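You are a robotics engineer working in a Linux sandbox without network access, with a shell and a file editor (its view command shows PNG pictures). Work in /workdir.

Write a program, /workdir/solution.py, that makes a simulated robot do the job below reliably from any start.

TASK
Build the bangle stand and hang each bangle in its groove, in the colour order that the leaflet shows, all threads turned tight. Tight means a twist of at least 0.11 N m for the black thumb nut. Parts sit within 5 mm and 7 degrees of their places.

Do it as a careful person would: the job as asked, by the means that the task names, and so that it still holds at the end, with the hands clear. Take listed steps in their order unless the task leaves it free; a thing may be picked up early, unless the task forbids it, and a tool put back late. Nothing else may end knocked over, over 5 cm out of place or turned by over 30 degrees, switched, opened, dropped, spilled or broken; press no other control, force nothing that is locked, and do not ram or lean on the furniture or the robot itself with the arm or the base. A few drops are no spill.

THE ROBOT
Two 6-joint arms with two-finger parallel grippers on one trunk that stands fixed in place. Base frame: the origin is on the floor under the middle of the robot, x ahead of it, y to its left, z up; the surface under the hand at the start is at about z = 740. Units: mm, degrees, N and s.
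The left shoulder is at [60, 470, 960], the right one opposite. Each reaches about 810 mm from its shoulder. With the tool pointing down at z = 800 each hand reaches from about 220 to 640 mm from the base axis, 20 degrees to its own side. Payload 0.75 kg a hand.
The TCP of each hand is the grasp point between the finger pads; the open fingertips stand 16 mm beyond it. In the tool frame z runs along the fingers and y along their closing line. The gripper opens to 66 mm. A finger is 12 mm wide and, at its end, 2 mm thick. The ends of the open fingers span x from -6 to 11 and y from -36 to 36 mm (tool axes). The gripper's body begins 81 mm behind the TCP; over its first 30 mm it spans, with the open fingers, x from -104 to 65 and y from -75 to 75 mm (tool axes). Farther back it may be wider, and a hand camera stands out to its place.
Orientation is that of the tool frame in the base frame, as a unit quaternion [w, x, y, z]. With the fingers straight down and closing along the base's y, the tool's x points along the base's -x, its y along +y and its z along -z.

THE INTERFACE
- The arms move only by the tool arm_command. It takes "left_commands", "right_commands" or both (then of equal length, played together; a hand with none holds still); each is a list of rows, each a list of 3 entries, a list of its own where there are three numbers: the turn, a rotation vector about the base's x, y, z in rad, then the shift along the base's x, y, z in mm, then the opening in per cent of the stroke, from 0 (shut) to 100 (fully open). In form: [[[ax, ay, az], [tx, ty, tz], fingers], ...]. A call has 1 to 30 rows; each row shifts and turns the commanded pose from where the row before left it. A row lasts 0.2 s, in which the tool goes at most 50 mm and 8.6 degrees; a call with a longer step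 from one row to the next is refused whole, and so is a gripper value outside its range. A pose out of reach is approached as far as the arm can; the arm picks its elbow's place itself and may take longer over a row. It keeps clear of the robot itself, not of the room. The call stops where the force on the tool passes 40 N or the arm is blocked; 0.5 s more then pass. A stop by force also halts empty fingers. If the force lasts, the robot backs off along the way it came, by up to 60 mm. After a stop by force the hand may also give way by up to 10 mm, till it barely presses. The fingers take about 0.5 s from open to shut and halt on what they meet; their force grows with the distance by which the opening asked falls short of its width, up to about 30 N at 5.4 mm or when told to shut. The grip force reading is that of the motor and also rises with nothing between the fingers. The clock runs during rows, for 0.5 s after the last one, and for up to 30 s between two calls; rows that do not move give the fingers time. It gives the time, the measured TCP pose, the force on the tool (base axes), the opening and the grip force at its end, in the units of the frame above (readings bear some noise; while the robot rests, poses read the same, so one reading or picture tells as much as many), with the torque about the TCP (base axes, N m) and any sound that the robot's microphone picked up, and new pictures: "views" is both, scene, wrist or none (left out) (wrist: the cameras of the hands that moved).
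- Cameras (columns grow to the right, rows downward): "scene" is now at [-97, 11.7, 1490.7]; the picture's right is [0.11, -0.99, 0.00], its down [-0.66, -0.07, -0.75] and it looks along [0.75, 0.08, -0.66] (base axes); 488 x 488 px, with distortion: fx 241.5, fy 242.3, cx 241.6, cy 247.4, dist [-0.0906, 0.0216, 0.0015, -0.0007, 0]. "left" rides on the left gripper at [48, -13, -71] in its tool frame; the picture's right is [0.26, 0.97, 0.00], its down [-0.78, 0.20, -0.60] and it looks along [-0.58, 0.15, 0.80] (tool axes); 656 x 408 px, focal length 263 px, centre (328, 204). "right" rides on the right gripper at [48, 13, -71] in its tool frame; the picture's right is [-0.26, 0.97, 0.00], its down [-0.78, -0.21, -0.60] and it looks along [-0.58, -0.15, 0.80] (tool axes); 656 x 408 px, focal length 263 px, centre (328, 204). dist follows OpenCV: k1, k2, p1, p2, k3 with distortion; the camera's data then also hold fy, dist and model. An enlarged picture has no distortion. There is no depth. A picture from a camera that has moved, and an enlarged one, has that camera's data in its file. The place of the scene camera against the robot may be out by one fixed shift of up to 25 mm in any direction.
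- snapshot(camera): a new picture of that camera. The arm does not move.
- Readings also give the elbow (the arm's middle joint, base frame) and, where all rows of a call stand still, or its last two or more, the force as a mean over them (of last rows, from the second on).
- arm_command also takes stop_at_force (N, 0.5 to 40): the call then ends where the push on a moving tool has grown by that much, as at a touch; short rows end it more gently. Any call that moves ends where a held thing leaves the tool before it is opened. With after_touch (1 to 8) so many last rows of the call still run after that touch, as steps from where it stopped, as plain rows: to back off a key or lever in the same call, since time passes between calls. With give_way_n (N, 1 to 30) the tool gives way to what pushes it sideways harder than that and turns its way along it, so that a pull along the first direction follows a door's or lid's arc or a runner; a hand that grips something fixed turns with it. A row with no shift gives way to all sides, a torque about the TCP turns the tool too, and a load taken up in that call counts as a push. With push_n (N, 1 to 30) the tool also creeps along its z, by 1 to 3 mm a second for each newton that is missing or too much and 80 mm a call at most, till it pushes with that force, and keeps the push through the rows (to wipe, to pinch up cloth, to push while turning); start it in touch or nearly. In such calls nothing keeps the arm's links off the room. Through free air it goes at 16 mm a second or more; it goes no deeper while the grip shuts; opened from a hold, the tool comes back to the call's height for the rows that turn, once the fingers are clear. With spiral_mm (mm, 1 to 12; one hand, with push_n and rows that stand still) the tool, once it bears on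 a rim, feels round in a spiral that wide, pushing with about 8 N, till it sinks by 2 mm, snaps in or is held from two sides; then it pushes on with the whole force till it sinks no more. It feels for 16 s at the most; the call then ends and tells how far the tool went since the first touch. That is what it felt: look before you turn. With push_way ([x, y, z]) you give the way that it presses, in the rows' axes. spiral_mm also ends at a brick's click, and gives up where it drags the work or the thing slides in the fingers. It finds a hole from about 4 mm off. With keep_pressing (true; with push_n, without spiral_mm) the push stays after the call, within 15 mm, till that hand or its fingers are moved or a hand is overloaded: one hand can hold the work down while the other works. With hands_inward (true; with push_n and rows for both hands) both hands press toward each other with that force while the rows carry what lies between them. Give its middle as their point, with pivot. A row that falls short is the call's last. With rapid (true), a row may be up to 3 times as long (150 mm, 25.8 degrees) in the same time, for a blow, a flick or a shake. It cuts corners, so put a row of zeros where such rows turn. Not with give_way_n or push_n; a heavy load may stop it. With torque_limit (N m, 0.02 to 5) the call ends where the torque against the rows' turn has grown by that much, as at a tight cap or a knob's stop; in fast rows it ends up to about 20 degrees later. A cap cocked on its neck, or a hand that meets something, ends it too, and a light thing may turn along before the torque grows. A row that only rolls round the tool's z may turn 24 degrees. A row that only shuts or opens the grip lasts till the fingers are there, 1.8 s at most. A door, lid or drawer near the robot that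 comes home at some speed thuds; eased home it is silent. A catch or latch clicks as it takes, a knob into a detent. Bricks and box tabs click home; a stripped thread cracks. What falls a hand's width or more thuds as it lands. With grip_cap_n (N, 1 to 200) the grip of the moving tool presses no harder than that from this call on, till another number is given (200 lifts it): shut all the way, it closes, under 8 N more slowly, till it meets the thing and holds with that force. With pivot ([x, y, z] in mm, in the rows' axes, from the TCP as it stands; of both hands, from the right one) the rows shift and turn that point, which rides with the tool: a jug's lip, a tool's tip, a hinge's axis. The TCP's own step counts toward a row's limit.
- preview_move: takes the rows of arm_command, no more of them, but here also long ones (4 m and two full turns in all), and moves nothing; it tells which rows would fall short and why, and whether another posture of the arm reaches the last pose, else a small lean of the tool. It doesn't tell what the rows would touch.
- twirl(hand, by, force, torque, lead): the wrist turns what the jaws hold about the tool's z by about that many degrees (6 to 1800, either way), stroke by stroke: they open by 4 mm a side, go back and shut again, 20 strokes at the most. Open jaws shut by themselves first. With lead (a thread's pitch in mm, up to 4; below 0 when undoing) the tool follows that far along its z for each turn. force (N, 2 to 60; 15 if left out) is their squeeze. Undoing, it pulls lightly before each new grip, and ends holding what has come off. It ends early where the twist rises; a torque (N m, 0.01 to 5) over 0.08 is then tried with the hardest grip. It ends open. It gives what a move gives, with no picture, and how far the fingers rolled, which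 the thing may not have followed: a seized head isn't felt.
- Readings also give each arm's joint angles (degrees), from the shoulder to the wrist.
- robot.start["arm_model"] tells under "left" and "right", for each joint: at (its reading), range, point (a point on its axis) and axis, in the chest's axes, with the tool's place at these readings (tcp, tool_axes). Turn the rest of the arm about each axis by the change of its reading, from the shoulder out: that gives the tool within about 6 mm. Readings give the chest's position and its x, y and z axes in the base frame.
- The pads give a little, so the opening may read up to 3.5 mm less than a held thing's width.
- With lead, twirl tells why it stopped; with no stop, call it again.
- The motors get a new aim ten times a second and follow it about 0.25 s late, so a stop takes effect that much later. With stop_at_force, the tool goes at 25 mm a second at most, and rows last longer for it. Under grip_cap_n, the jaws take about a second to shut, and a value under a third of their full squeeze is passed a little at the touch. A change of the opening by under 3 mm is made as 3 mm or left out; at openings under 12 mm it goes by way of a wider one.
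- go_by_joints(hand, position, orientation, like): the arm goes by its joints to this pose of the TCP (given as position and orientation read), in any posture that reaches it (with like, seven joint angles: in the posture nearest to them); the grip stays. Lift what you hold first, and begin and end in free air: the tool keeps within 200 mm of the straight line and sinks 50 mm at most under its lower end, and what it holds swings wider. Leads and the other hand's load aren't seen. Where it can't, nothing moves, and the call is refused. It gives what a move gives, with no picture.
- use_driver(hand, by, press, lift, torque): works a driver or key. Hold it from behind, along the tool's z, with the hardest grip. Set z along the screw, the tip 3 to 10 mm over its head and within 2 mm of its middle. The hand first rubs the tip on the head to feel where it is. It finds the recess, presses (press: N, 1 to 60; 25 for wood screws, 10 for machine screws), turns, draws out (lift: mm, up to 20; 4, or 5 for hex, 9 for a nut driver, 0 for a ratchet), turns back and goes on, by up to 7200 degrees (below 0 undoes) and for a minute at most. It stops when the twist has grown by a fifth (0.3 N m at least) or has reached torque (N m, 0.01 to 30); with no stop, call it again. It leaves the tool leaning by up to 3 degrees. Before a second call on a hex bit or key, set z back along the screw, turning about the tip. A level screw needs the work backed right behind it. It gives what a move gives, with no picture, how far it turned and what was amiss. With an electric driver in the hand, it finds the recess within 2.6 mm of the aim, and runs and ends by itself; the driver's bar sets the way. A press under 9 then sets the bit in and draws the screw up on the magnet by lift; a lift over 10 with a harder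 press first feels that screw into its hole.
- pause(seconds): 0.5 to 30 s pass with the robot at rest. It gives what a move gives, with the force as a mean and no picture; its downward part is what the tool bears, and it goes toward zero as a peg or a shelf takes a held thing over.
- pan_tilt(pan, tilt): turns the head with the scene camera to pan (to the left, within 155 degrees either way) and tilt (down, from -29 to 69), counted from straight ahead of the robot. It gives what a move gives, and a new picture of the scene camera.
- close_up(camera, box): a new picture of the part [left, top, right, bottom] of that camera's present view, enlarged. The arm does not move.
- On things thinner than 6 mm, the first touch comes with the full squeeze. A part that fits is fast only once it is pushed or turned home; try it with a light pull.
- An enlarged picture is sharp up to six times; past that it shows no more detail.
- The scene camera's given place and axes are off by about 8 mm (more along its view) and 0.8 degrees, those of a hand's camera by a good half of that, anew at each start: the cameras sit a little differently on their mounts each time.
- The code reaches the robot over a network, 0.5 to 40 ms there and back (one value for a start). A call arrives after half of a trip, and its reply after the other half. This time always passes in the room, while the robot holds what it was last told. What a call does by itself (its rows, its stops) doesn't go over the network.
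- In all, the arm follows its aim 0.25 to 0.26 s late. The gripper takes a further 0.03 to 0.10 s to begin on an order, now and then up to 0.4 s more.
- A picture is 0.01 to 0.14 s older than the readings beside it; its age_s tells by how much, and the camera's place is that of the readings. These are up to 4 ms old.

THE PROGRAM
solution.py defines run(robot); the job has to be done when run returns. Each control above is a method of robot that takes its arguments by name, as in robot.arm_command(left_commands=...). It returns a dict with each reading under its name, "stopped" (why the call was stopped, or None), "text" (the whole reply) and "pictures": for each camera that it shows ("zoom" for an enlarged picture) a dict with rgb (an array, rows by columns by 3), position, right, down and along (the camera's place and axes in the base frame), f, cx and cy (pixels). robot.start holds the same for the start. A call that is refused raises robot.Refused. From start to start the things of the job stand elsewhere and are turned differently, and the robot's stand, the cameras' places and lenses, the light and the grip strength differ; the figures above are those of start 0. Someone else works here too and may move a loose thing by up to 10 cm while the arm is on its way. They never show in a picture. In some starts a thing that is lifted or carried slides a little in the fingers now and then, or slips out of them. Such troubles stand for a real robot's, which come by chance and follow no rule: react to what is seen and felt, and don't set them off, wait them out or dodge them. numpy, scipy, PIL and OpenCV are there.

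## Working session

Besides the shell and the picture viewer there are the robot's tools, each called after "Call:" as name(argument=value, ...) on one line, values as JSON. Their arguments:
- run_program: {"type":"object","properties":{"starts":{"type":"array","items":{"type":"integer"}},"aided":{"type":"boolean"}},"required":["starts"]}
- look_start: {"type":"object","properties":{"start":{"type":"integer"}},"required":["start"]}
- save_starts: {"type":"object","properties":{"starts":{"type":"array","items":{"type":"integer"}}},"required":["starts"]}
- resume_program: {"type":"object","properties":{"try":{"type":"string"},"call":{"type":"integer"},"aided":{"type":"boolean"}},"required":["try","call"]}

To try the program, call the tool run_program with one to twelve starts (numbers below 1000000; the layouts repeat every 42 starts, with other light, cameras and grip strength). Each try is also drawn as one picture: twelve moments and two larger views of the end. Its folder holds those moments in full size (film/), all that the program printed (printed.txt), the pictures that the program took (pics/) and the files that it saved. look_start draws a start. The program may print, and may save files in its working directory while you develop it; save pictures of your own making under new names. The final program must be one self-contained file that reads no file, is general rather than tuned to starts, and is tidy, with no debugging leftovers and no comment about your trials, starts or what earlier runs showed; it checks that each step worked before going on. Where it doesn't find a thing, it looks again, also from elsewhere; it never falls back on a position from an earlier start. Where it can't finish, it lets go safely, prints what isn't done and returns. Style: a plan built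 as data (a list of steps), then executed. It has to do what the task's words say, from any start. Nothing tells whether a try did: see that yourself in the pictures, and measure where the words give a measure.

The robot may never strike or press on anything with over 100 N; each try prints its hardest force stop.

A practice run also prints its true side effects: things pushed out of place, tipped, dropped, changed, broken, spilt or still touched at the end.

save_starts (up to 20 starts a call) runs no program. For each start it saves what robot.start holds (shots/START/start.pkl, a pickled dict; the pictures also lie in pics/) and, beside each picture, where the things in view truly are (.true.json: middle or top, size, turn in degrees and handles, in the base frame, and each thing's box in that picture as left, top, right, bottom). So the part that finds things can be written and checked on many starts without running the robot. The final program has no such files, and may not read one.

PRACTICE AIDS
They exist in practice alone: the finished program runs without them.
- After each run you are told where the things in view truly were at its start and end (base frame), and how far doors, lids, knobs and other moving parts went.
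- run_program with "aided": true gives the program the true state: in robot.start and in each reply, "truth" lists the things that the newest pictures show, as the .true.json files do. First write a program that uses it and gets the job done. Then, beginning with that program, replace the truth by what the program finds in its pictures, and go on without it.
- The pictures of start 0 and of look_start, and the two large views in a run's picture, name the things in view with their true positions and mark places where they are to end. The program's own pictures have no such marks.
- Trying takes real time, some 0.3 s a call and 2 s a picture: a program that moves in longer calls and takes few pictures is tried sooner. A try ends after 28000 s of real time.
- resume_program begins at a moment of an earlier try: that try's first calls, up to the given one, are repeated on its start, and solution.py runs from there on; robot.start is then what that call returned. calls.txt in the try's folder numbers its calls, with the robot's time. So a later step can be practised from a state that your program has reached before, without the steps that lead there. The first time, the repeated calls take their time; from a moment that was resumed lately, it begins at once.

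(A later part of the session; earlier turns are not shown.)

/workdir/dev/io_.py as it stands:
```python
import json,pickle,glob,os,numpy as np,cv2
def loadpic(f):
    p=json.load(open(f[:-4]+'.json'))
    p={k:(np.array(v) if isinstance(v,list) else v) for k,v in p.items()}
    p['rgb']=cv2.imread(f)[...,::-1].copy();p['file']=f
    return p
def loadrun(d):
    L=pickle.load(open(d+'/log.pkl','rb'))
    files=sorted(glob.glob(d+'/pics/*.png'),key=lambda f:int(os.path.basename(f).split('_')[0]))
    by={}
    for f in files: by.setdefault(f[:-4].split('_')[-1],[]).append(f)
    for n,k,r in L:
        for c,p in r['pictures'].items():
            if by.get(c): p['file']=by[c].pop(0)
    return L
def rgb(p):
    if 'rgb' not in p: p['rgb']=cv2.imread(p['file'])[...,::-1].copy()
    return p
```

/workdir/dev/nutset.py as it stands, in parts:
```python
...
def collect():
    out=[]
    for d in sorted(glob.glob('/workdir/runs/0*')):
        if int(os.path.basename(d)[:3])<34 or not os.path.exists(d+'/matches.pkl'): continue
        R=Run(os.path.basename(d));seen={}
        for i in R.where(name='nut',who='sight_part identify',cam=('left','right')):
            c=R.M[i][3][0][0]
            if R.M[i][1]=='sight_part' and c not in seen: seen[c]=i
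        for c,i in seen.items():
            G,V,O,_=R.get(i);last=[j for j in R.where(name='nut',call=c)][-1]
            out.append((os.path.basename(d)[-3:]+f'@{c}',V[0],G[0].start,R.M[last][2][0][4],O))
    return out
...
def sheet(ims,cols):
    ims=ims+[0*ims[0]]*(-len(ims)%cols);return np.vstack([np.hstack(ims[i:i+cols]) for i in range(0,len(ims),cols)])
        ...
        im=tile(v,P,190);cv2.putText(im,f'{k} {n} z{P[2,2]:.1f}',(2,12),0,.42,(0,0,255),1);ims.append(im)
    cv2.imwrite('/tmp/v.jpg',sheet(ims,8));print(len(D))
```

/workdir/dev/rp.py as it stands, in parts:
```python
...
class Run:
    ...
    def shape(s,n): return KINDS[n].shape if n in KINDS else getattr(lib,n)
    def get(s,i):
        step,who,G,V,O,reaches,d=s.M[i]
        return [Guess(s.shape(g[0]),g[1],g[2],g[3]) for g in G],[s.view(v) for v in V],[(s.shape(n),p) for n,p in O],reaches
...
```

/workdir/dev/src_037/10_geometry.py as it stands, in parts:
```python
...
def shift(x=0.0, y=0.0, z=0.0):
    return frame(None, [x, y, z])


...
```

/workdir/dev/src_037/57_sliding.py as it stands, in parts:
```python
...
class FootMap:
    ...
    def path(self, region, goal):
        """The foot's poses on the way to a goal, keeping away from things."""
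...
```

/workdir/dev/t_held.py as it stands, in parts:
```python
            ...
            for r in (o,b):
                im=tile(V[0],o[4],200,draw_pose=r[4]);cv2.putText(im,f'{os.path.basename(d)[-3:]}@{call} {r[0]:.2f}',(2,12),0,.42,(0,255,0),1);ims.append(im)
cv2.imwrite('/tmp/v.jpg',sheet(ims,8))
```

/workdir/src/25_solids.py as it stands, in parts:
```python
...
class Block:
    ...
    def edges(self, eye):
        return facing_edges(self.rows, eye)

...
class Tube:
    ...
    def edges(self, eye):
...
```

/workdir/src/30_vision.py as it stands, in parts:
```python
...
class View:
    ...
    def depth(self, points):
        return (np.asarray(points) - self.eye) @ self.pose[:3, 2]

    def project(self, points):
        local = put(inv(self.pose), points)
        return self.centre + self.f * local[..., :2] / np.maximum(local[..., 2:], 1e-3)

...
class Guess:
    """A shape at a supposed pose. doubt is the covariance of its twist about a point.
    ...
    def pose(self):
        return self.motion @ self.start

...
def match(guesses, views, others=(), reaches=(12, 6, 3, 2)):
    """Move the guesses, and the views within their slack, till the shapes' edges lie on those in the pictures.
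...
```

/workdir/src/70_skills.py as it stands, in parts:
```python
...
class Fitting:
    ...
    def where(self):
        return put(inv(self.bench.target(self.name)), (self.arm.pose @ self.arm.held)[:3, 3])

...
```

```bash
cd /workdir; cat > dev/t_held2.py <<'E'
from nutset import *
import collections
ims=[];tot=collections.Counter()
def til(v,g,P,D,size=200):
    c=v.project(put(D@g.start,g.shape.middle));r=(g.shape.radius+8)*v.f/v.depth(P[:3,3]);s=size/2/r
    M=np.array([[s,0,size/2-s*c[0]],[0,s,size/2-s*c[1]]]);im=cv2.warpAffine(v.image,M,(size,size),flags=cv2.INTER_AREA)
    im=(255*(np.clip(im,0,220)/220)**.7).astype(np.uint8)[...,::-1].copy()
    for sk in g.shape.skins:
      for p in v.project(put(P,g.shape.edges(sk,put(inv(P),v.eye))[:,:3])): cv2.circle(im,tuple(np.round(M@[*p,1]).astype(int)),1,(0,0,255),-1)
    return im
for d in sorted(glob.glob('/workdir/runs/03[5-7]*')):
    if not os.path.exists(d+'/matches.pkl') or d[-3:] in('202','206','205','204','203'): continue
    R=Run(os.path.basename(d))
    for i in R.where(who='measure'):
        nm=R.M[i][2][0][0].split()[-1];tot[nm]+=1
        if R.M[i][2][0][5]>.55: continue
        tot[nm+'<']+=1
        call=R.M[i][3][0][0];res=[]
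        G0,V,O,re=R.get(i)
        for dx,dz in product((0,-3.5,3.5),repeat=2):
            G=[Guess(g.shape,g.start,g.doubt,g.about) for g in G0];s=SIDE[V[0].cam];Rm=np.array([[.26*s,.97,0],[-.78,.2*s,-.6],[-.58,.15*s,.8]]).T;T=V[0].pose[:3,:3]@Rm.T
            G[0].motion=shift(*T@[dx,0,dz])
            D=match(G,V,O,(8,8,4,2) if dx or dz else re)
            res.append((G[0].share,G[0].count,T.T@(G[0].pose-G0[0].start)[:3,3],D[0]@G[0].pose,D[0]))
        b=next((r for r in res if r[0]>=.55),None) or max(res,key=lambda r:r[0]**2*r[1]);o=res[0]
        if norm(b[2]-o[2])>1.2:
            print(os.path.basename(d)[-3:],call,R.M[i][2][0][0],'orig',round(o[0],2),o[1],o[2].round(1),'best',round(b[0],2),b[1],b[2].round(1))
            for r in (o,b):
                im=til(V[0],G0[0],r[3],r[4]);cv2.putText(im,f'{os.path.basename(d)[-3:]}@{call} {r[0]:.2f}',(2,12),0,.42,(0,160,0),1);ims.append(im)
print(tot);cv2.imwrite('/tmp/v.jpg',sheet(ims,8))
E
/tmp/py t_held2.py
```

```text
134 856 white bangle orig 0.43 97 [ 0.3  0.6 -0.2] best 0.43 104 [ 0.7 -0.4  1.8]
134 940 green bangle orig 0.54 76 [-0.7  0.8 -1.4] best 0.57 73 [-1.2  0.1 -2.3]
134 1023 white bangle orig 0.39 154 [ 0.1 -0.5  0.3] best 0.4 157 [ 1.5 -0.7  0.7]
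134 1026 black bangle orig 0.49 159 [0.8 0.5 0.7] best 0.5 182 [-0.5  1.1  1.1]
200 400 nut orig 0.31 21 [ 1.6  2.4 -0.3] best 0.41 22 [-1.3  0.7 -1.2]
200 404 nut orig 0.36 35 [-1.  -1.7  0.9] best 0.46 34 [-0.2  0.6 -2.9]
200 409 nut orig 0.34 31 [-0.   0.3 -0.6] best 0.4 29 [ 1.1 -1.3 -4.4]
200 428 nut orig 0.36 30 [ 0.7  0.6 -0.8] best 0.46 31 [ 1.4 -0.5 -3.4]
200 432 nut orig 0.4 38 [ 0.1 -0.  -0.3] best 0.68 48 [ 1.7 -1.2 -4.1]
200 714 nut orig 0.54 46 [-0.1 -0.9 -0.5] best 0.64 57 [ 0.9 -0.7 -2.4]
200 726 nut orig 0.52 30 [-0.2  0.2 -0.1] best 0.57 43 [ 1.  -0.3 -2.5]
200 970 orange bangle orig 0.51 99 [-0.   0.7 -0.8] best 0.55 113 [-1.   1.2  0.1]
200 998 yellow bangle orig 0.55 90 [-0.4  0.6 -0.6] best 0.59 95 [-0.7 -0.2 -1.7]
200 1083 white bangle orig 0.35 80 [0.  0.  0.2] best 0.4 95 [-0.2  1.3 -2.1]
200 1251 black bangle orig 0.5 167 [0.2 0.7 0.7] best 0.51 182 [-1.   1.4  1. ]
201 740 nut orig 0.5 39 [0.5 0.6 0.3] best 0.56 48 [-0.5 -1.7 -0.4]
201 1091 white bangle orig 0.53 140 [ 0.8 -0.1  0.2] best 0.55 139 [ 2.1  1.  -0.9]
201 1098 white bangle orig 0.37 91 [ 1.5 -0.7 -0.3] best 0.42 106 [ 1.2 -1.2 -1.8]
201 1102 white bangle orig 0.16 48 [-1.1 -0.7 -0.2] best 0.31 88 [-3.2 -0.8 -2.8]
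201 1113 white bangle orig 0.36 73 [0.5 0.4 1.3] best 0.39 88 [ 2.6  0.2 -2.5]
201 1124 white bangle orig 0.38 127 [0.6 0.9 0.8] best 0.46 157 [2.4 0.4 0.9]
201 1157 black bangle orig 0.48 149 [ 1.4 -0.   0.1] best 0.52 146 [ 1.2 -0.3  1.3]
Counter({'nut': 184, 'bangle': 113, 'roll': 49, 'post': 38, 'bangle<': 31, 'sign': 16, 'nut<': 10})
```

View /tmp/v.jpg

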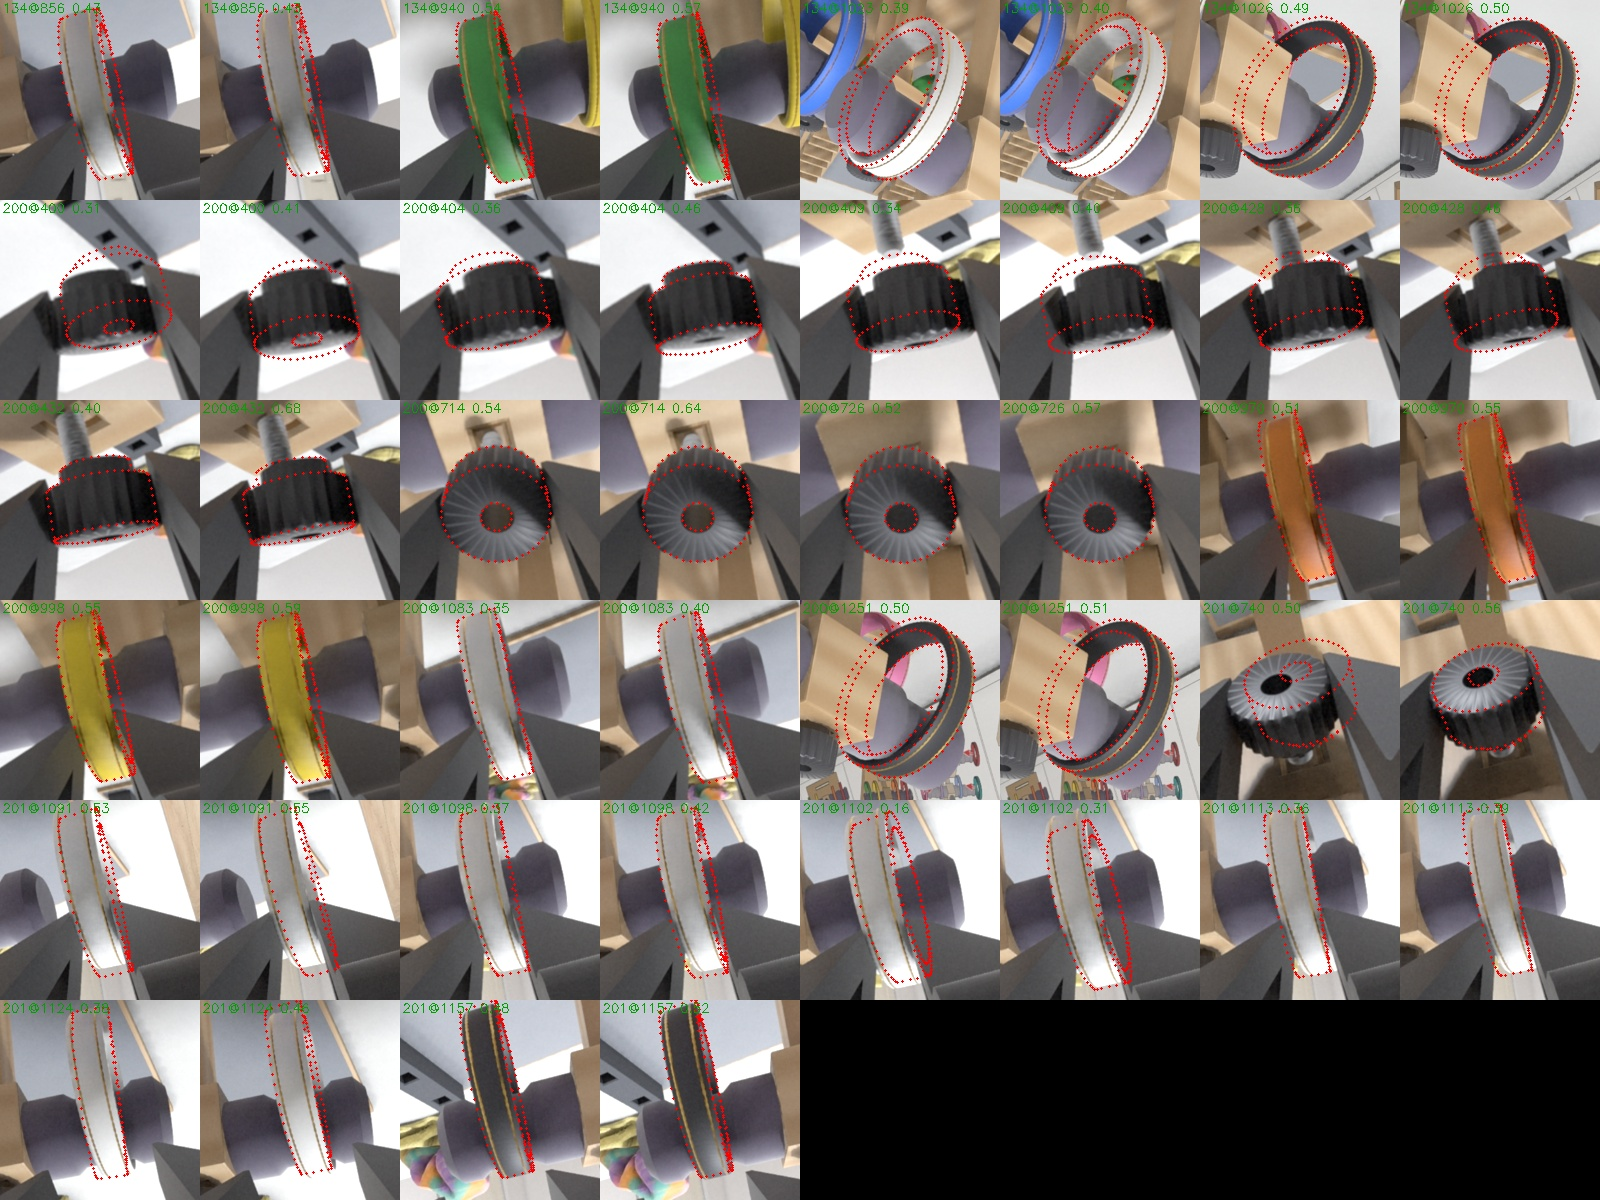

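```bash
cd /workdir; awk '/^== 3 /,/^== 7 /' runs/037_start206/log.txt | grep -vE "identify|stroke w|sight " | cut -c1-170 | head -60
```

```text
== 3 calibrate the left arm (call 28, sim 5, real 42, cpu 6)
    29 travel left [441.2, 91.4, 1010.0] tilt 0 q [45, 41, 36, 0, 103, -1] off [-0.4, 2.0, 1.1]
    36 travel left [507.9, 125.8, 960.0] tilt 12 q [35, 49, 32, 10, 96, -72] off [2.3, -1.9, 5.5]
    39 travel left [468.4, 63.2, 900.0] tilt 30 q [46, 34, 78, -1, 40, 2] off [2.2, 0.9, -4.9]
    42 travel left [435.8, 123.7, 960.0] tilt 20 q [39, 50, 33, 13, 112, 54] off [-1.8, 0.4, -0.1]
    45 travel left [330.1, -6.7, 990.0] tilt 20 q [69, 49, 30, -22, 102, 91] off [-0.7, -1.0, -3.2]
    48 travel left [438.7, 94.8, 900.0] tilt 10 q [45, 54, 33, 1, 103, 22] off [-0.6, -0.2, 3.2]
    51 travel left [463.1, 236.1, 1000.0] tilt 35 q [22, 10, 97, 31, 55, -62] off [0.7, 0.4, -1.1]
    54 travel left [290.0, 440.0, 1060.0] tilt 0 q [12, -23, 114, -2, 91, 15] off [-0.6, 1.8, 0.3]
== 4 calibrate the right arm (call 54, sim 37, real 84, cpu 8)
    55 travel right [470.4, -111.9, 1010.0] tilt 0 q [41, 45, 29, 0, 106, -1] off [-1.1, -1.2, 0.8]
    62 travel right [440.1, -22.3, 960.0] tilt 12 q [56, 51, 30, -15, 94, 71] off [-0.1, 1.6, -4.1]
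    65 travel right [476.8, -135.4, 930.0] tilt 22 q [34, 53, 32, 13, 109, 40] off [-1.0, -1.9, 4.0]
    68 travel right [462.5, -119.3, 900.0] tilt 30 q [42, 20, 100, -2, 27, -6] off [1.4, 2.5, 1.1]
    71 travel right [446.2, -94.4, 960.0] tilt 20 q [51, 52, 29, -18, 110, -56] off [0.6, -0.8, 0.6]
    74 travel right [572.2, -196.7, 990.0] tilt 20 q [22, 49, 27, 17, 100, -91] off [-0.6, -1.9, 9.5]
    77 travel right [479.8, -100.6, 900.0] tilt 10 q [44, 54, 36, -6, 97, -25] off [-0.0, 1.5, -2.6]
    80 travel right [290.0, -430.0, 1060.0] tilt 0 q [12, -28, 117, -3, 88, 6] off [-0.0, 1.5, -0.2]
== 5 set the foot where both arms reach it (call 80, sim 62, real 124, cpu 9)
    83 find nut [474.0, -306.0, 748.0] ([617.0, -412.8, 747.5], [0.0, -0.0, 1.0])
    84 slide right [-96.1, -2.7, 9.0] to [380.5, -40.5] 82.6 20
    85 travel right [444.5, -33.3, 818.0] tilt 0 q [50, 54, 51, -3, 73, 134] off [-0.9, 1.3, 2.3]
    91 settle [2.5, -0.0, 3.5] -> [-0.4, 0.7, 0.1] 0.7 n 3 
    95 settle [0.8, 1.1, 8.2] -> [1.2, 2.1, 8.4] 1.3 n 3 NO
Trying to set the foot where both arms reach it: the right arm was stopped: stopped in row 1 (right hand): the force on the tool passed its limit at 40 N (the readings ar
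   101 foot [494.8, 11.5] -0.2 0.97 vs expected [62.0, 0.2]
   101 slide right [-96.1, 2.7, 9.0] to [384.8, -38.5] 82.3 21
   102 travel right [398.7, 14.4, 818.0] tilt 0 q [56, 58, 41, -3, 79, -39] off [0.2, 3.6, 12.6]
   108 settle [2.1, 1.1, 3.0] -> [0.1, 0.6, -2.6] 0.2 n 3 NO
   110 settle [0.1, 1.2, 1.9] -> [0.4, -0.1, 0.5] 0.2 n 1 
   111 grip 46.5
   113 foot [493.6, -6.9] 12.8 0.94 vs expected [2.0, 1.3]
   115 foot [476.9, -29.8] 29.6 0.99 vs expected [1.3, 0.1]
   117 foot [473.4, -30.7] 39.3 1.0 vs expected [6.0, 3.8]
   119 foot [481.6, -21.5] 60.3 1.0 vs expected [0.6, 0.2]
   121 foot [487.0, -30.0] 75.9 1.0 vs expected [0.8, 0.0]
   123 foot [478.4, -44.7] 89.5 1.0 vs expected [0.7, 0.0]
   125 foot [463.3, -57.8] 90.0 1.0 vs expected [0.8, 0.9]
   127 foot [443.6, -58.6] 89.6 1.0 vs expected [1.3, 0.5]
   129 foot [417.3, -50.2] 90.1 1.0 vs expected [0.8, 0.7]
   131 foot [393.0, -44.7] 90.7 1.0 vs expected [0.7, 0.6]
   133 foot [377.1, -36.2] 86.3 1.0 vs expected [3.5, 2.4]
   135 foot [372.8, -32.7] 84.1 1.0 vs expected [1.6, 0.1]
   141 foot [377.6, -32.8] 83.5 1.0 vs expected [1.6, 0.6]
   144 foot [379.4, -32.6] 83.5 1.0 vs expected [1.8, 0.0]
== 6 put the sign in its place (call 144, sim 112, real 227, cpu 14)
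   145 travel left [274.4, 242.7, 1036.3] tilt 44 q [37, -29, 133, 29, 41, -43] off [2.9, 1.8, 1.1]
   149 travel right [572.5, -376.4, 845.0] tilt 0 q [11, 36, 78, -3, 63, 98] off [-2.7, 1.9, 2.3]
   150 sight_part [0.6, -1.3, -1.5] 0.4 0.93 81
   154 settle [-0.8, 2.2, 1.1] -> [0.3, 0.2, 0.0] 0.8 n 3 
   156 settle [-0.5, 1.6, 0.2] -> [-0.9, 0.2, 0.2] 0.4 n 1 
   157 grip 3.4
   159 grip 2.9
   161 travel right [370.1, -137.2, 834.0] tilt 0 q [48, 27, 97, -3, 53, 50] off [2.3, -0.6, -0.6]
   165 measure [(0.92, 213), (0.97, 252)] chg [1.2, 2.2] at [-0.7, -2.0, 28.3] [1.2, -0.7, -1.6] drift [0.8, 0.5, 0.9] par [0.3, 0.1]
   169 measure [(0.9, 211), (0.94, 221)] chg [0.4, 0.8] at [0.3, -0.1, 13.4] [0.1, 1.0, -0.2] drift [0.6, 0.4, 0.7] par [0.1, 0.0]
   171 settle [0.2, 0.3, 2.9] -> [0.1, -0.2, 0.2] 1.0 n 2 
   175 settle [0.1, -0.2, 6.7] -> [1.4, 1.1, 5.7] 0.9 n 4 NO
   177 settle [0.6, -1.4, -1.8] -> [-0.4, 0.2, -0.2] 0.3 n 1 
   180 measure [(0.89, 217), (0.95, 223)] chg [1.0, 0.8] at [0.4, 1.1, 12.1] [1.1, 0.3, 0.2] drift [0.8, 0.4, 0.7] par [0.2, 0.0]
```

```bash
cd /workdir; cat src/55_planning.py; sed -n 1,30p src/10_geometry.py
```

```text
# ---------------------------------------------------------------- planning

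ROOMY = 45.0             # a gap that needs no further thought
LONGEST_REACH = 602.0    # from the shoulder to the wrist
STANDOFF = 45.0          # how far the tool stays back along its fingers before and after a grasp
PARK = {"left": tool_pose([290, 440, 1060]), "right": tool_pose([290, -430, 1060])}


class Space:
    """What an arm has to keep clear of: things as (shape, pose) pairs, the table and the side wall."""

    def __init__(self, things):
        self.points = np.vstack([put(pose, shape.points) for shape, pose in things]).T.copy()
        self.broad = [(shape, inv(pose)) for shape, pose in things if shape.radius > 130]

    def gap(self, shape, pose, room=True):
        corners = put(pose, shape.corners)
        low, high = corners.min(0), corners.max(0)
        close = self.points.T[((self.points > low[:, None] - ROOMY) & (self.points < high[:, None] + ROOMY)).all(0)]
        gaps = [other.gap(put(back, corners)) for other, back in self.broad] + [low[2] - TABLE, low[1] - WALL_Y] * room
        return min([shape.gap(put(inv(pose), close)) if len(close) else ROOMY, ROOMY, *gaps])


def moving_bodies(arm, q):
    bodies = arm.bodies(q, max(arm.width, arm.opening))[:3]
    return bodies + ([(arm.load.shape, bodies[0][1] @ arm.held)] if arm.load else [])


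def raised(arm, q, back, height):
    """The joints with the tool drawn back, and it and its load lifted to a height; nearer in, if that needs it."""
    tool = arm.links_at(q)[-1]
    lowest = min(put(pose, shape.corners)[:, 2].min() for shape, pose in moving_bodies(arm, q)) - back * tool[2, 2]
    tool = shift(z=max(0, height - lowest)) @ tool @ shift(z=-back)
    inward = unit((arm.shoulder - put(tool, -HAND * EZ)) * [1, 1, 0])
    options = (arm.joints_for(shift(*pull * inward) @ tool) for pull in range(0, 150, 10))
    return next((option for option in options if arm.allows(option)), q)


def paced(arm, vias):
    """Joint angles for each row of a move through vias, gathering and losing speed at its ends."""
    fine = np.vstack([np.linspace(a, b, 10, endpoint=False) for a, b in zip(vias, vias[1:])] + [vias[-1]])
    poses = [links(arm.hand, q)[-1] for q in fine]
    rows = np.cumsum([0] + [max(np.divide(apart(a, b), (44, 7.6))) for a, b in zip(poses, poses[1:])])
    steps = np.arange(int(rows[-1]) + 3)
    speeds = np.minimum(1, np.minimum((steps + 1) / 2.5, (len(steps) - steps) / 4))
    return np.array([np.interp(np.cumsum(speeds) / speeds.sum() * rows[-1], rows, angles) for angles in fine.T]).T


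def detours(arm):
    """Joint angles to pass through: none, those of the arm's parking place, then some all over its side of the table."""
    yield []
    yield [arm.joints_for(PARK[arm.hand])]
    for x, y, z in product((260, 400), (120, 300), (980, 1120)):
        point = np.array([x, y * SIDE[arm.hand], z])
        q = arm.joints_for(tool_pose(point, yaw_of(point - arm.shoulder), 20))
        if arm.allows(q):
            yield [q]


def route(space, arm, end, margin):
    """A path to some joint angles that keeps a margin from everything, or as much of it as its ends allow; or None."""
    ends = [(np.array([space.gap(*body) for body in moving_bodies(arm, q)]), arm.links_at(q)[-1]) for q in (arm.q, end)]

    def shortfall(path, worst_allowed):
        worst, samples = 0.0, np.vstack([path, (path + np.vstack([arm.q, path[:-1]])) / 2])
        for q in samples[np.argsort(np.arange(len(samples)) % 5, kind="stable")]:
            if not arm.allows(q, -2):
                return np.inf
            bodies = moving_bodies(arm, q)
            needs = np.min([gaps - 2 + 0.2 * apart(bodies[0][1], pose)[0] for gaps, pose in ends], axis=0)
            worst = max(worst, (np.minimum(needs, margin) - [space.gap(*body) for body in bodies]).max())
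            if worst >= worst_allowed:
                break
        return worst

    best = (0.6 * margin, None)
    for number, detour in enumerate(detours(arm)):
        for back, height in product((0, 60), (820, 880, 935, 985, 1040)):
            if best[0] <= 0 or number > 1 and best[1] is not None:
                return best[1]
            path = paced(arm, [arm.q, raised(arm, arm.q, back, height), *detour, raised(arm, end, back, height), end])
            best = min(best, (shortfall(path, best[0]), path), key=first)
    return best[1]


def reach_cost(arm, wrists):
    reach = norm(wrists - arm.shoulder, axis=-1)
    return np.where(reach < LONGEST_REACH, (np.maximum(reach - 540, 0) / 32) ** 2, np.inf)


def strain(arm, tools, tilt=0.0):
    """A rough cost of tool poses: for a long reach, a slant other than the one wanted, and being like a failed one."""
    slant = deg(np.arccos(np.clip(-tools[..., 2, 2], -1, 1)))
    cost = reach_cost(arm, tools[..., :3, 3] - HAND * tools[..., :3, 2]) + ((slant - tilt) / 40) ** 2
    for pose in arm.failures:
        close = norm(tools[..., :3, 3] - pose[:3, 3], axis=-1) < 70
        cost += 1.5 * close * np.exp(3 * ((tools[..., :3, :3] * pose[:3, :3]).sum((-2, -1)) - 3))
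    return cost


def tightness(space, arm, tools, opening):
    """The cost of passing through tool poses, for what comes near the arm; infinite if it cannot be done."""
    cost = 0.0
    for shape, enough in ((PALM[arm.hand], 20), (fingers(opening), 7)):
        gap = enough
        for tool in tools:
            gap = min(gap, space.gap(shape, tool))
            if gap < enough / 25:
                return np.inf
        cost += 0.8 * (enough / gap - 1)
    joints = [arm.joints_for(tool) for tool in tools[:3]]
    if not all(arm.allows(q, 4) and space.gap(*arm.bodies(q)[2]) > 15 for q in joints):
        return np.inf
    if np.ptp(joints, axis=0).max() > rad(60):
        return np.inf
    return cost + 0.5 * (np.abs(joints)[:, [3, 5]].max() / rad(150)) ** 4


class Visit:
    """The ways in which an arm can hold a part at one pose, by grasp and symmetry.

    way is the shift that takes the part from there into free air.
    """

    def __init__(self, space, arm, pose, way, symmetries, grasps, taking=False, tilt=0.0):
        self.space, self.arm, self.way, self.symmetries, self.grasps = space, arm, way, symmetries, grasps
        holds = np.array([grasp.pose @ grasp.lean if taking else grasp.pose for grasp in grasps])
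        self.tools = pose @ np.array(symmetries)[None] @ holds[:, None]
        self.cost = np.max([strain(arm, tools, tilt) for tools in
                            (self.tools, shift(*way) @ self.tools, self.tools @ shift(z=-STANDOFF))], axis=0)
        self.cost += np.array([grasp.cost * taking for grasp in grasps])[:, None]
        self.examined = np.zeros(self.cost.shape, bool)

    def examine(self, grasp, symmetry):
        tool = self.tools[grasp, symmetry]
        tools = [tool, shift(*self.way) @ tool, tool @ shift(z=-STANDOFF), tool @ shift(z=-STANDOFF / 2)]
        tools += [shift(*share * self.way) @ tool for share in np.linspace(0, 1, int(norm(self.way) / 25) + 2)[1:-1]]
        self.cost[grasp, symmetry] += tightness(self.space, self.arm, tools, self.grasps[grasp].opening)
        self.examined[grasp, symmetry] = True


Choice = namedtuple("Choice", "cost arm grasp symmetries")
NO_CHOICE = Choice(np.inf, None, None, None)


def choose(*visits, effort=4000):
    """The cheapest grasp that serves all these visits of one arm, with the symmetry for each."""
    for count in range(effort + 1):
        surcharge = np.inf if count == effort else 0.015 * count
        costs = [visit.cost + np.where(visit.examined, 0, surcharge) for visit in visits]
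        totals = sum(cost.min(1) for cost in costs)
        grasp = totals.argmin()
        if totals[grasp] == np.inf:
            return NO_CHOICE
        best = [(visit, cost[grasp].argmin()) for visit, cost in zip(visits, costs)]
        unknown = [(visit, index) for visit, index in best if not visit.examined[grasp, index]]
        if not unknown:
            return Choice(totals[grasp], visits[0].arm, visits[0].grasps[grasp],
                          [visit.symmetries[index] for visit, index in best])
        unknown[0][0].examine(grasp, unknown[0][1])
"""Builds the bangle stand and hangs the bangles, by sight, with two soft arms."""

from collections import namedtuple
from contextlib import suppress
from functools import cached_property, lru_cache
from itertools import combinations, islice, product, takewhile

import cv2
import numpy as np
from scipy import ndimage
from scipy.linalg import block_diag
from scipy.optimize import linear_sum_assignment
from scipy.spatial.transform import Rotation

# ---------------------------------------------------------------- geometry

EX, EY, EZ = np.eye(3)
IDENTITY = np.eye(4)
rad, deg, norm = np.radians, np.degrees, np.linalg.norm


class Trouble(Exception):
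    """A step did not work out."""


class Stopped(Trouble):
    """The robot has ended a move early."""


def rot(vector):
```

```bash
cd /workdir; cat > dev/t_moved.py <<'E'
from rp import *
import glob,os
for d in sorted(glob.glob('/workdir/runs/0[23]*')):
    if not os.path.exists(d+'/log.pkl') or int(os.path.basename(d)[:3])<28: continue
    L=loadrun(d);last={};pos={}
    for i,(n,k,r) in enumerate(L):
        if not isinstance(r,dict): continue
        for h in SIDE:
            if h+'_position' in r: pos[h]=(np.array(r[h+'_position']),r[h+'_width'])
        t=r.get('truth');t=t.get('things',t) if isinstance(t,dict) else t
        for x in t or []:
            p=np.array(x.get('middle') or x.get('top'));nm=x['name']
            if nm in last and norm(p-last[nm][0])>15 and abs(p[2]-last[nm][0][2])<3 and p[2]<830 and all(w>50 or norm(q-p)>130 for q,w in pos.values()) and [y['name'] for y in t].count(nm)==1:
                print(os.path.basename(d),nm,last[nm][1],i,last[nm][0].round(),p.round(),[(q.round().tolist(),w) for q,w in pos.values()])
            last[nm]=(p,i)
E
/tmp/py t_moved.py 2>&1 | cut -c1-200 | head -30
```

```text
Traceback (most recent call last):
  File "/workdir/dev/t_moved.py", line 13, in <module>
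    if nm in last and norm(p-last[nm][0])>15 and abs(p[2]-last[nm][0][2])<3 and p[2]<830 and all(w>50 or norm(q-p)>130 for q,w in pos.values()) and [y['name'] for y in t].count(nm)==1:
                           ~^~~~~~~~~~~~
TypeError: unsupported operand type(s) for -: 'NoneType' and 'NoneType'
```

```bash
cd /workdir; cat > dev/t_x.py <<'E'
from rp import *
R=Run('037_start206')
t=R.L[86][2]['truth'];print(str(t)[:700])
E
/tmp/py t_x.py
```

```text
[{'name': 'bangle stand foot', 'centre': [529.0, -40.0, 752.0], 'size': [160.0, 240.0, 24.0], 'yaw': -91.0, 'tilt': 0, 'foot_top_z': [740.0, 764.0]}, {'name': 'price sign', 'centre': [563.0, -387.0, 772.0], 'size': [66.0, 4.0, 44.0], 'yaw': -93.0, 'tilt': 0, 'foot_top_z': [750.0, 794.0]}, {'name': 'short post', 'centre': [598.0, 191.0, 801.0], 'size': [16.0, 16.0, 102.0], 'yaw': -88.0, 'tilt': 0, 'foot_top_z': [750.0, 852.0]}, {'name': 'long velvet roll', 'centre': [353.0, 176.0, 762.0], 'size': [210.0, 32.0, 32.0], 'yaw': -55.0, 'tilt': 20, 'foot_top_z': [734.0, 789.0]}, {'name': 'red bangle', 'centre': [476.0, -320.0, 777.0], 'size': [12.0, 59.0, 59.0], 'yaw': -93.0, 'tilt': 3, 'foot_top_z
```

```bash
cd /workdir; sed -i "s/x.get('middle') or x.get('top')/x['centre']/" dev/t_moved.py; /tmp/py t_moved.py 2>&1 | cut -c1-200 | head -30;  cat > dev/t_x.py <<'E'
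from rp import *
R=Run('037_start206')
for c in range(83,102):
    n,k,r=R.L[c];t=[x for x in r.get('truth',[]) if 'foot' in x['name']]
    print(c,n,r.get('right_position'),t and (t[0]['centre'],t[0]['yaw']),r.get('t'))
E
/tmp/py t_x.py
```

```text
030_start130 bangle stand foot 513 514 [392.  43. 752.] [426.  58. 752.] [([423.0, 152.0, 989.0], 20.5), ([479.0, -208.0, 1037.0], 66.1)]
030_start130 price sign 513 514 [359. -56. 777.] [423. -46. 777.] [([423.0, 152.0, 989.0], 20.5), ([479.0, -208.0, 1037.0], 66.1)]
030_start130 middling post 513 514 [397.  57. 822.] [427.  73. 822.] [([423.0, 152.0, 989.0], 20.5), ([479.0, -208.0, 1037.0], 66.1)]
030_start130 bangle stand foot 519 520 [426.  58. 752.] [460.  95. 752.] [([420.0, 182.0, 990.0], 20.5), ([479.0, -208.0, 1037.0], 66.1)]
030_start130 price sign 519 520 [423. -46. 777.] [496.  -3. 777.] [([420.0, 182.0, 990.0], 20.5), ([479.0, -208.0, 1037.0], 66.1)]
030_start130 middling post 519 520 [427.  73. 822.] [455. 109. 822.] [([420.0, 182.0, 990.0], 20.5), ([479.0, -208.0, 1037.0], 66.1)]
030_start134 short velvet roll 403 404 [449. 385. 764.] [421. 355. 764.] [([307.0, 415.0, 1058.0], 45.5), ([423.0, -194.0, 1037.0], 66.0)]
030_start134 bangle stand foot 512 513 [341.  60. 752.] [376.  80. 753.] [([368.0, 173.0, 992.0], 20.3), ([422.0, -193.0, 1034.0], 66.0)]
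030_start134 price sign 512 513 [310. -40. 777.] [377. -25. 778.] [([368.0, 173.0, 992.0], 20.3), ([422.0, -193.0, 1034.0], 66.0)]
030_start134 middling post 512 513 [346.  75. 822.] [374.  95. 823.] [([368.0, 173.0, 992.0], 20.3), ([422.0, -193.0, 1034.0], 66.0)]
030_start134 bangle stand foot 520 521 [376.  80. 753.] [404. 116. 752.] [([367.0, 200.0, 989.0], 20.3), ([422.0, -193.0, 1034.0], 66.0)]
030_start134 price sign 520 521 [377. -25. 778.] [444.  19. 777.] [([367.0, 200.0, 989.0], 20.3), ([422.0, -193.0, 1034.0], 66.0)]
030_start134 middling post 520 521 [375.  95. 823.] [398. 129. 822.] [([367.0, 200.0, 989.0], 20.3), ([422.0, -193.0, 1034.0], 66.0)]
030_start135 bangle stand foot 578 579 [430.  57. 752.] [455.  85. 753.] [([422.0, 170.0, 996.0], 20.2), ([208.0, -158.0, 1034.0], 65.9)]
030_start135 price sign 578 579 [441. -47. 777.] [494. -12. 779.] [([422.0, 170.0, 996.0], 20.2), ([208.0, -158.0, 1034.0], 65.9)]
030_start135 middling post 578 579 [428.  72. 822.] [450. 100. 823.] [([422.0, 170.0, 996.0], 20.2), ([208.0, -158.0, 1034.0], 65.9)]
037_start204 bangle stand foot 94 95 [465. -84. 752.] [437. -78. 752.] [([294.0, 454.0, 1057.0], 66.0), ([413.0, -172.0, 776.0], 54.0)]
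037_start204 bangle stand foot 96 97 [437. -78. 752.] [419. -71. 752.] [([294.0, 454.0, 1057.0], 66.0), ([414.0, -167.0, 776.0], 54.0)]
037_start204 bangle stand foot 98 99 [419. -71. 752.] [409. -52. 752.] [([294.0, 454.0, 1057.0], 66.0), ([414.0, -147.0, 773.0], 51.8)]
037_start206 bangle stand foot 87 88 [524. -36. 752.] [489.  -3. 752.] [([286.0, 432.0, 1056.0], 66.0), ([437.0, -36.0, 786.0], 60.1)]
037_start207 bangle stand foot 1715 1716 [356.  38. 752.] [373. 122. 752.] [([295.0, 322.0, 1031.0], 66.1), ([689.0, -155.0, 794.0], 47.5)]
037_start207 price sign 1715 1716 [317. -59. 777.] [388.  18. 777.] [([295.0, 322.0, 1031.0], 66.1), ([689.0, -155.0, 794.0], 47.5)]
037_start207 short post 1715 1716 [332. -22. 797.] [382.  57. 797.] [([295.0, 322.0, 1031.0], 66.1), ([689.0, -155.0, 794.0], 47.5)]
037_start207 orange bangle 1715 1716 [ 289. -169.  778.] [478. -11. 778.] [([295.0, 322.0, 1031.0], 66.1), ([689.0, -155.0, 794.0], 47.5)]
037_start207 yellow bangle 1715 1716 [ 317. -334.  778.] [ 505. -177.  777.] [([295.0, 322.0, 1031.0], 66.1), ([689.0, -155.0, 794.0], 47.5)]
037_start207 middling post 1715 1716 [362.  52. 822.] [371. 137. 822.] [([295.0, 322.0, 1031.0], 66.1), ([689.0, -155.0, 794.0], 47.5)]
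037_start207 teal bangle 1715 1716 [ 302. -252.  777.] [491. -93. 777.] [([295.0, 322.0, 1031.0], 66.1), ([689.0, -155.0, 794.0], 47.5)]
037_start207 blue bangle 1715 1716 [ 379. -153.  778.] [567.  11. 778.] [([295.0, 322.0, 1031.0], 66.1), ([689.0, -155.0, 794.0], 47.5)]
037_start207 pink bangle 1715 1716 [ 296. -211.  778.] [483. -52. 778.] [([295.0, 322.0, 1031.0], 66.1), ([689.0, -155.0, 794.0], 47.5)]
83 close_up None ([534.0, -45.0, 752.0], -90.0) None
84 close_up None ([534.0, -45.0, 752.0], -90.0) None
85 arm_command [437.4, -34.9, 817.1] ([531.0, -42.0, 752.0], -90.0) 67.3
86 close_up None ([529.0, -40.0, 752.0], -91.0) None
87 snapshot None ([524.0, -36.0, 752.0], -90.0) None
88 arm_command [436.9, -36.3, 786.3] ([489.0, -3.0, 752.0], -91.0) 68.6
89 arm_command [434.1, -37.3, 780.6] ([489.0, -3.0, 752.0], -91.0) 69.3
90 arm_command [433.4, -37.4, 782.5] ([489.0, -3.0, 752.0], -91.0) 70.0
91 arm_command [434.0, -35.7, 782.8] ([489.0, -3.0, 752.0], -91.0) 70.8
92 arm_command [435.2, -35.2, 778.0] ([489.0, -3.0, 752.0], -91.0) 71.9
93 arm_command [435.4, -34.4, 778.5] ([489.0, -3.0, 752.0], -91.0) 72.6
94 arm_command [435.6, -34.3, 778.3] ([489.0, -3.0, 752.0], -91.0) 73.3
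95 arm_command [435.7, -34.1, 778.3] ([489.0, -3.0, 752.0], -91.0) 74.0
96 arm_command [434.8, -31.7, 778.4] ([489.0, -3.0, 752.0], -91.0) 74.8
97 arm_command [431.7, -29.1, 782.8] ([489.0, -3.0, 752.0], -91.0) 76.4
98 arm_command [431.5, -27.9, 839.0] ([489.0, -3.0, 752.0], -91.0) 77.9
99 close_up None ([489.0, -3.0, 752.0], -91.0) None
100 close_up None ([489.0, -3.0, 752.0], -91.0) None
101 close_up None ([489.0, -3.0, 752.0], -91.0) None
```

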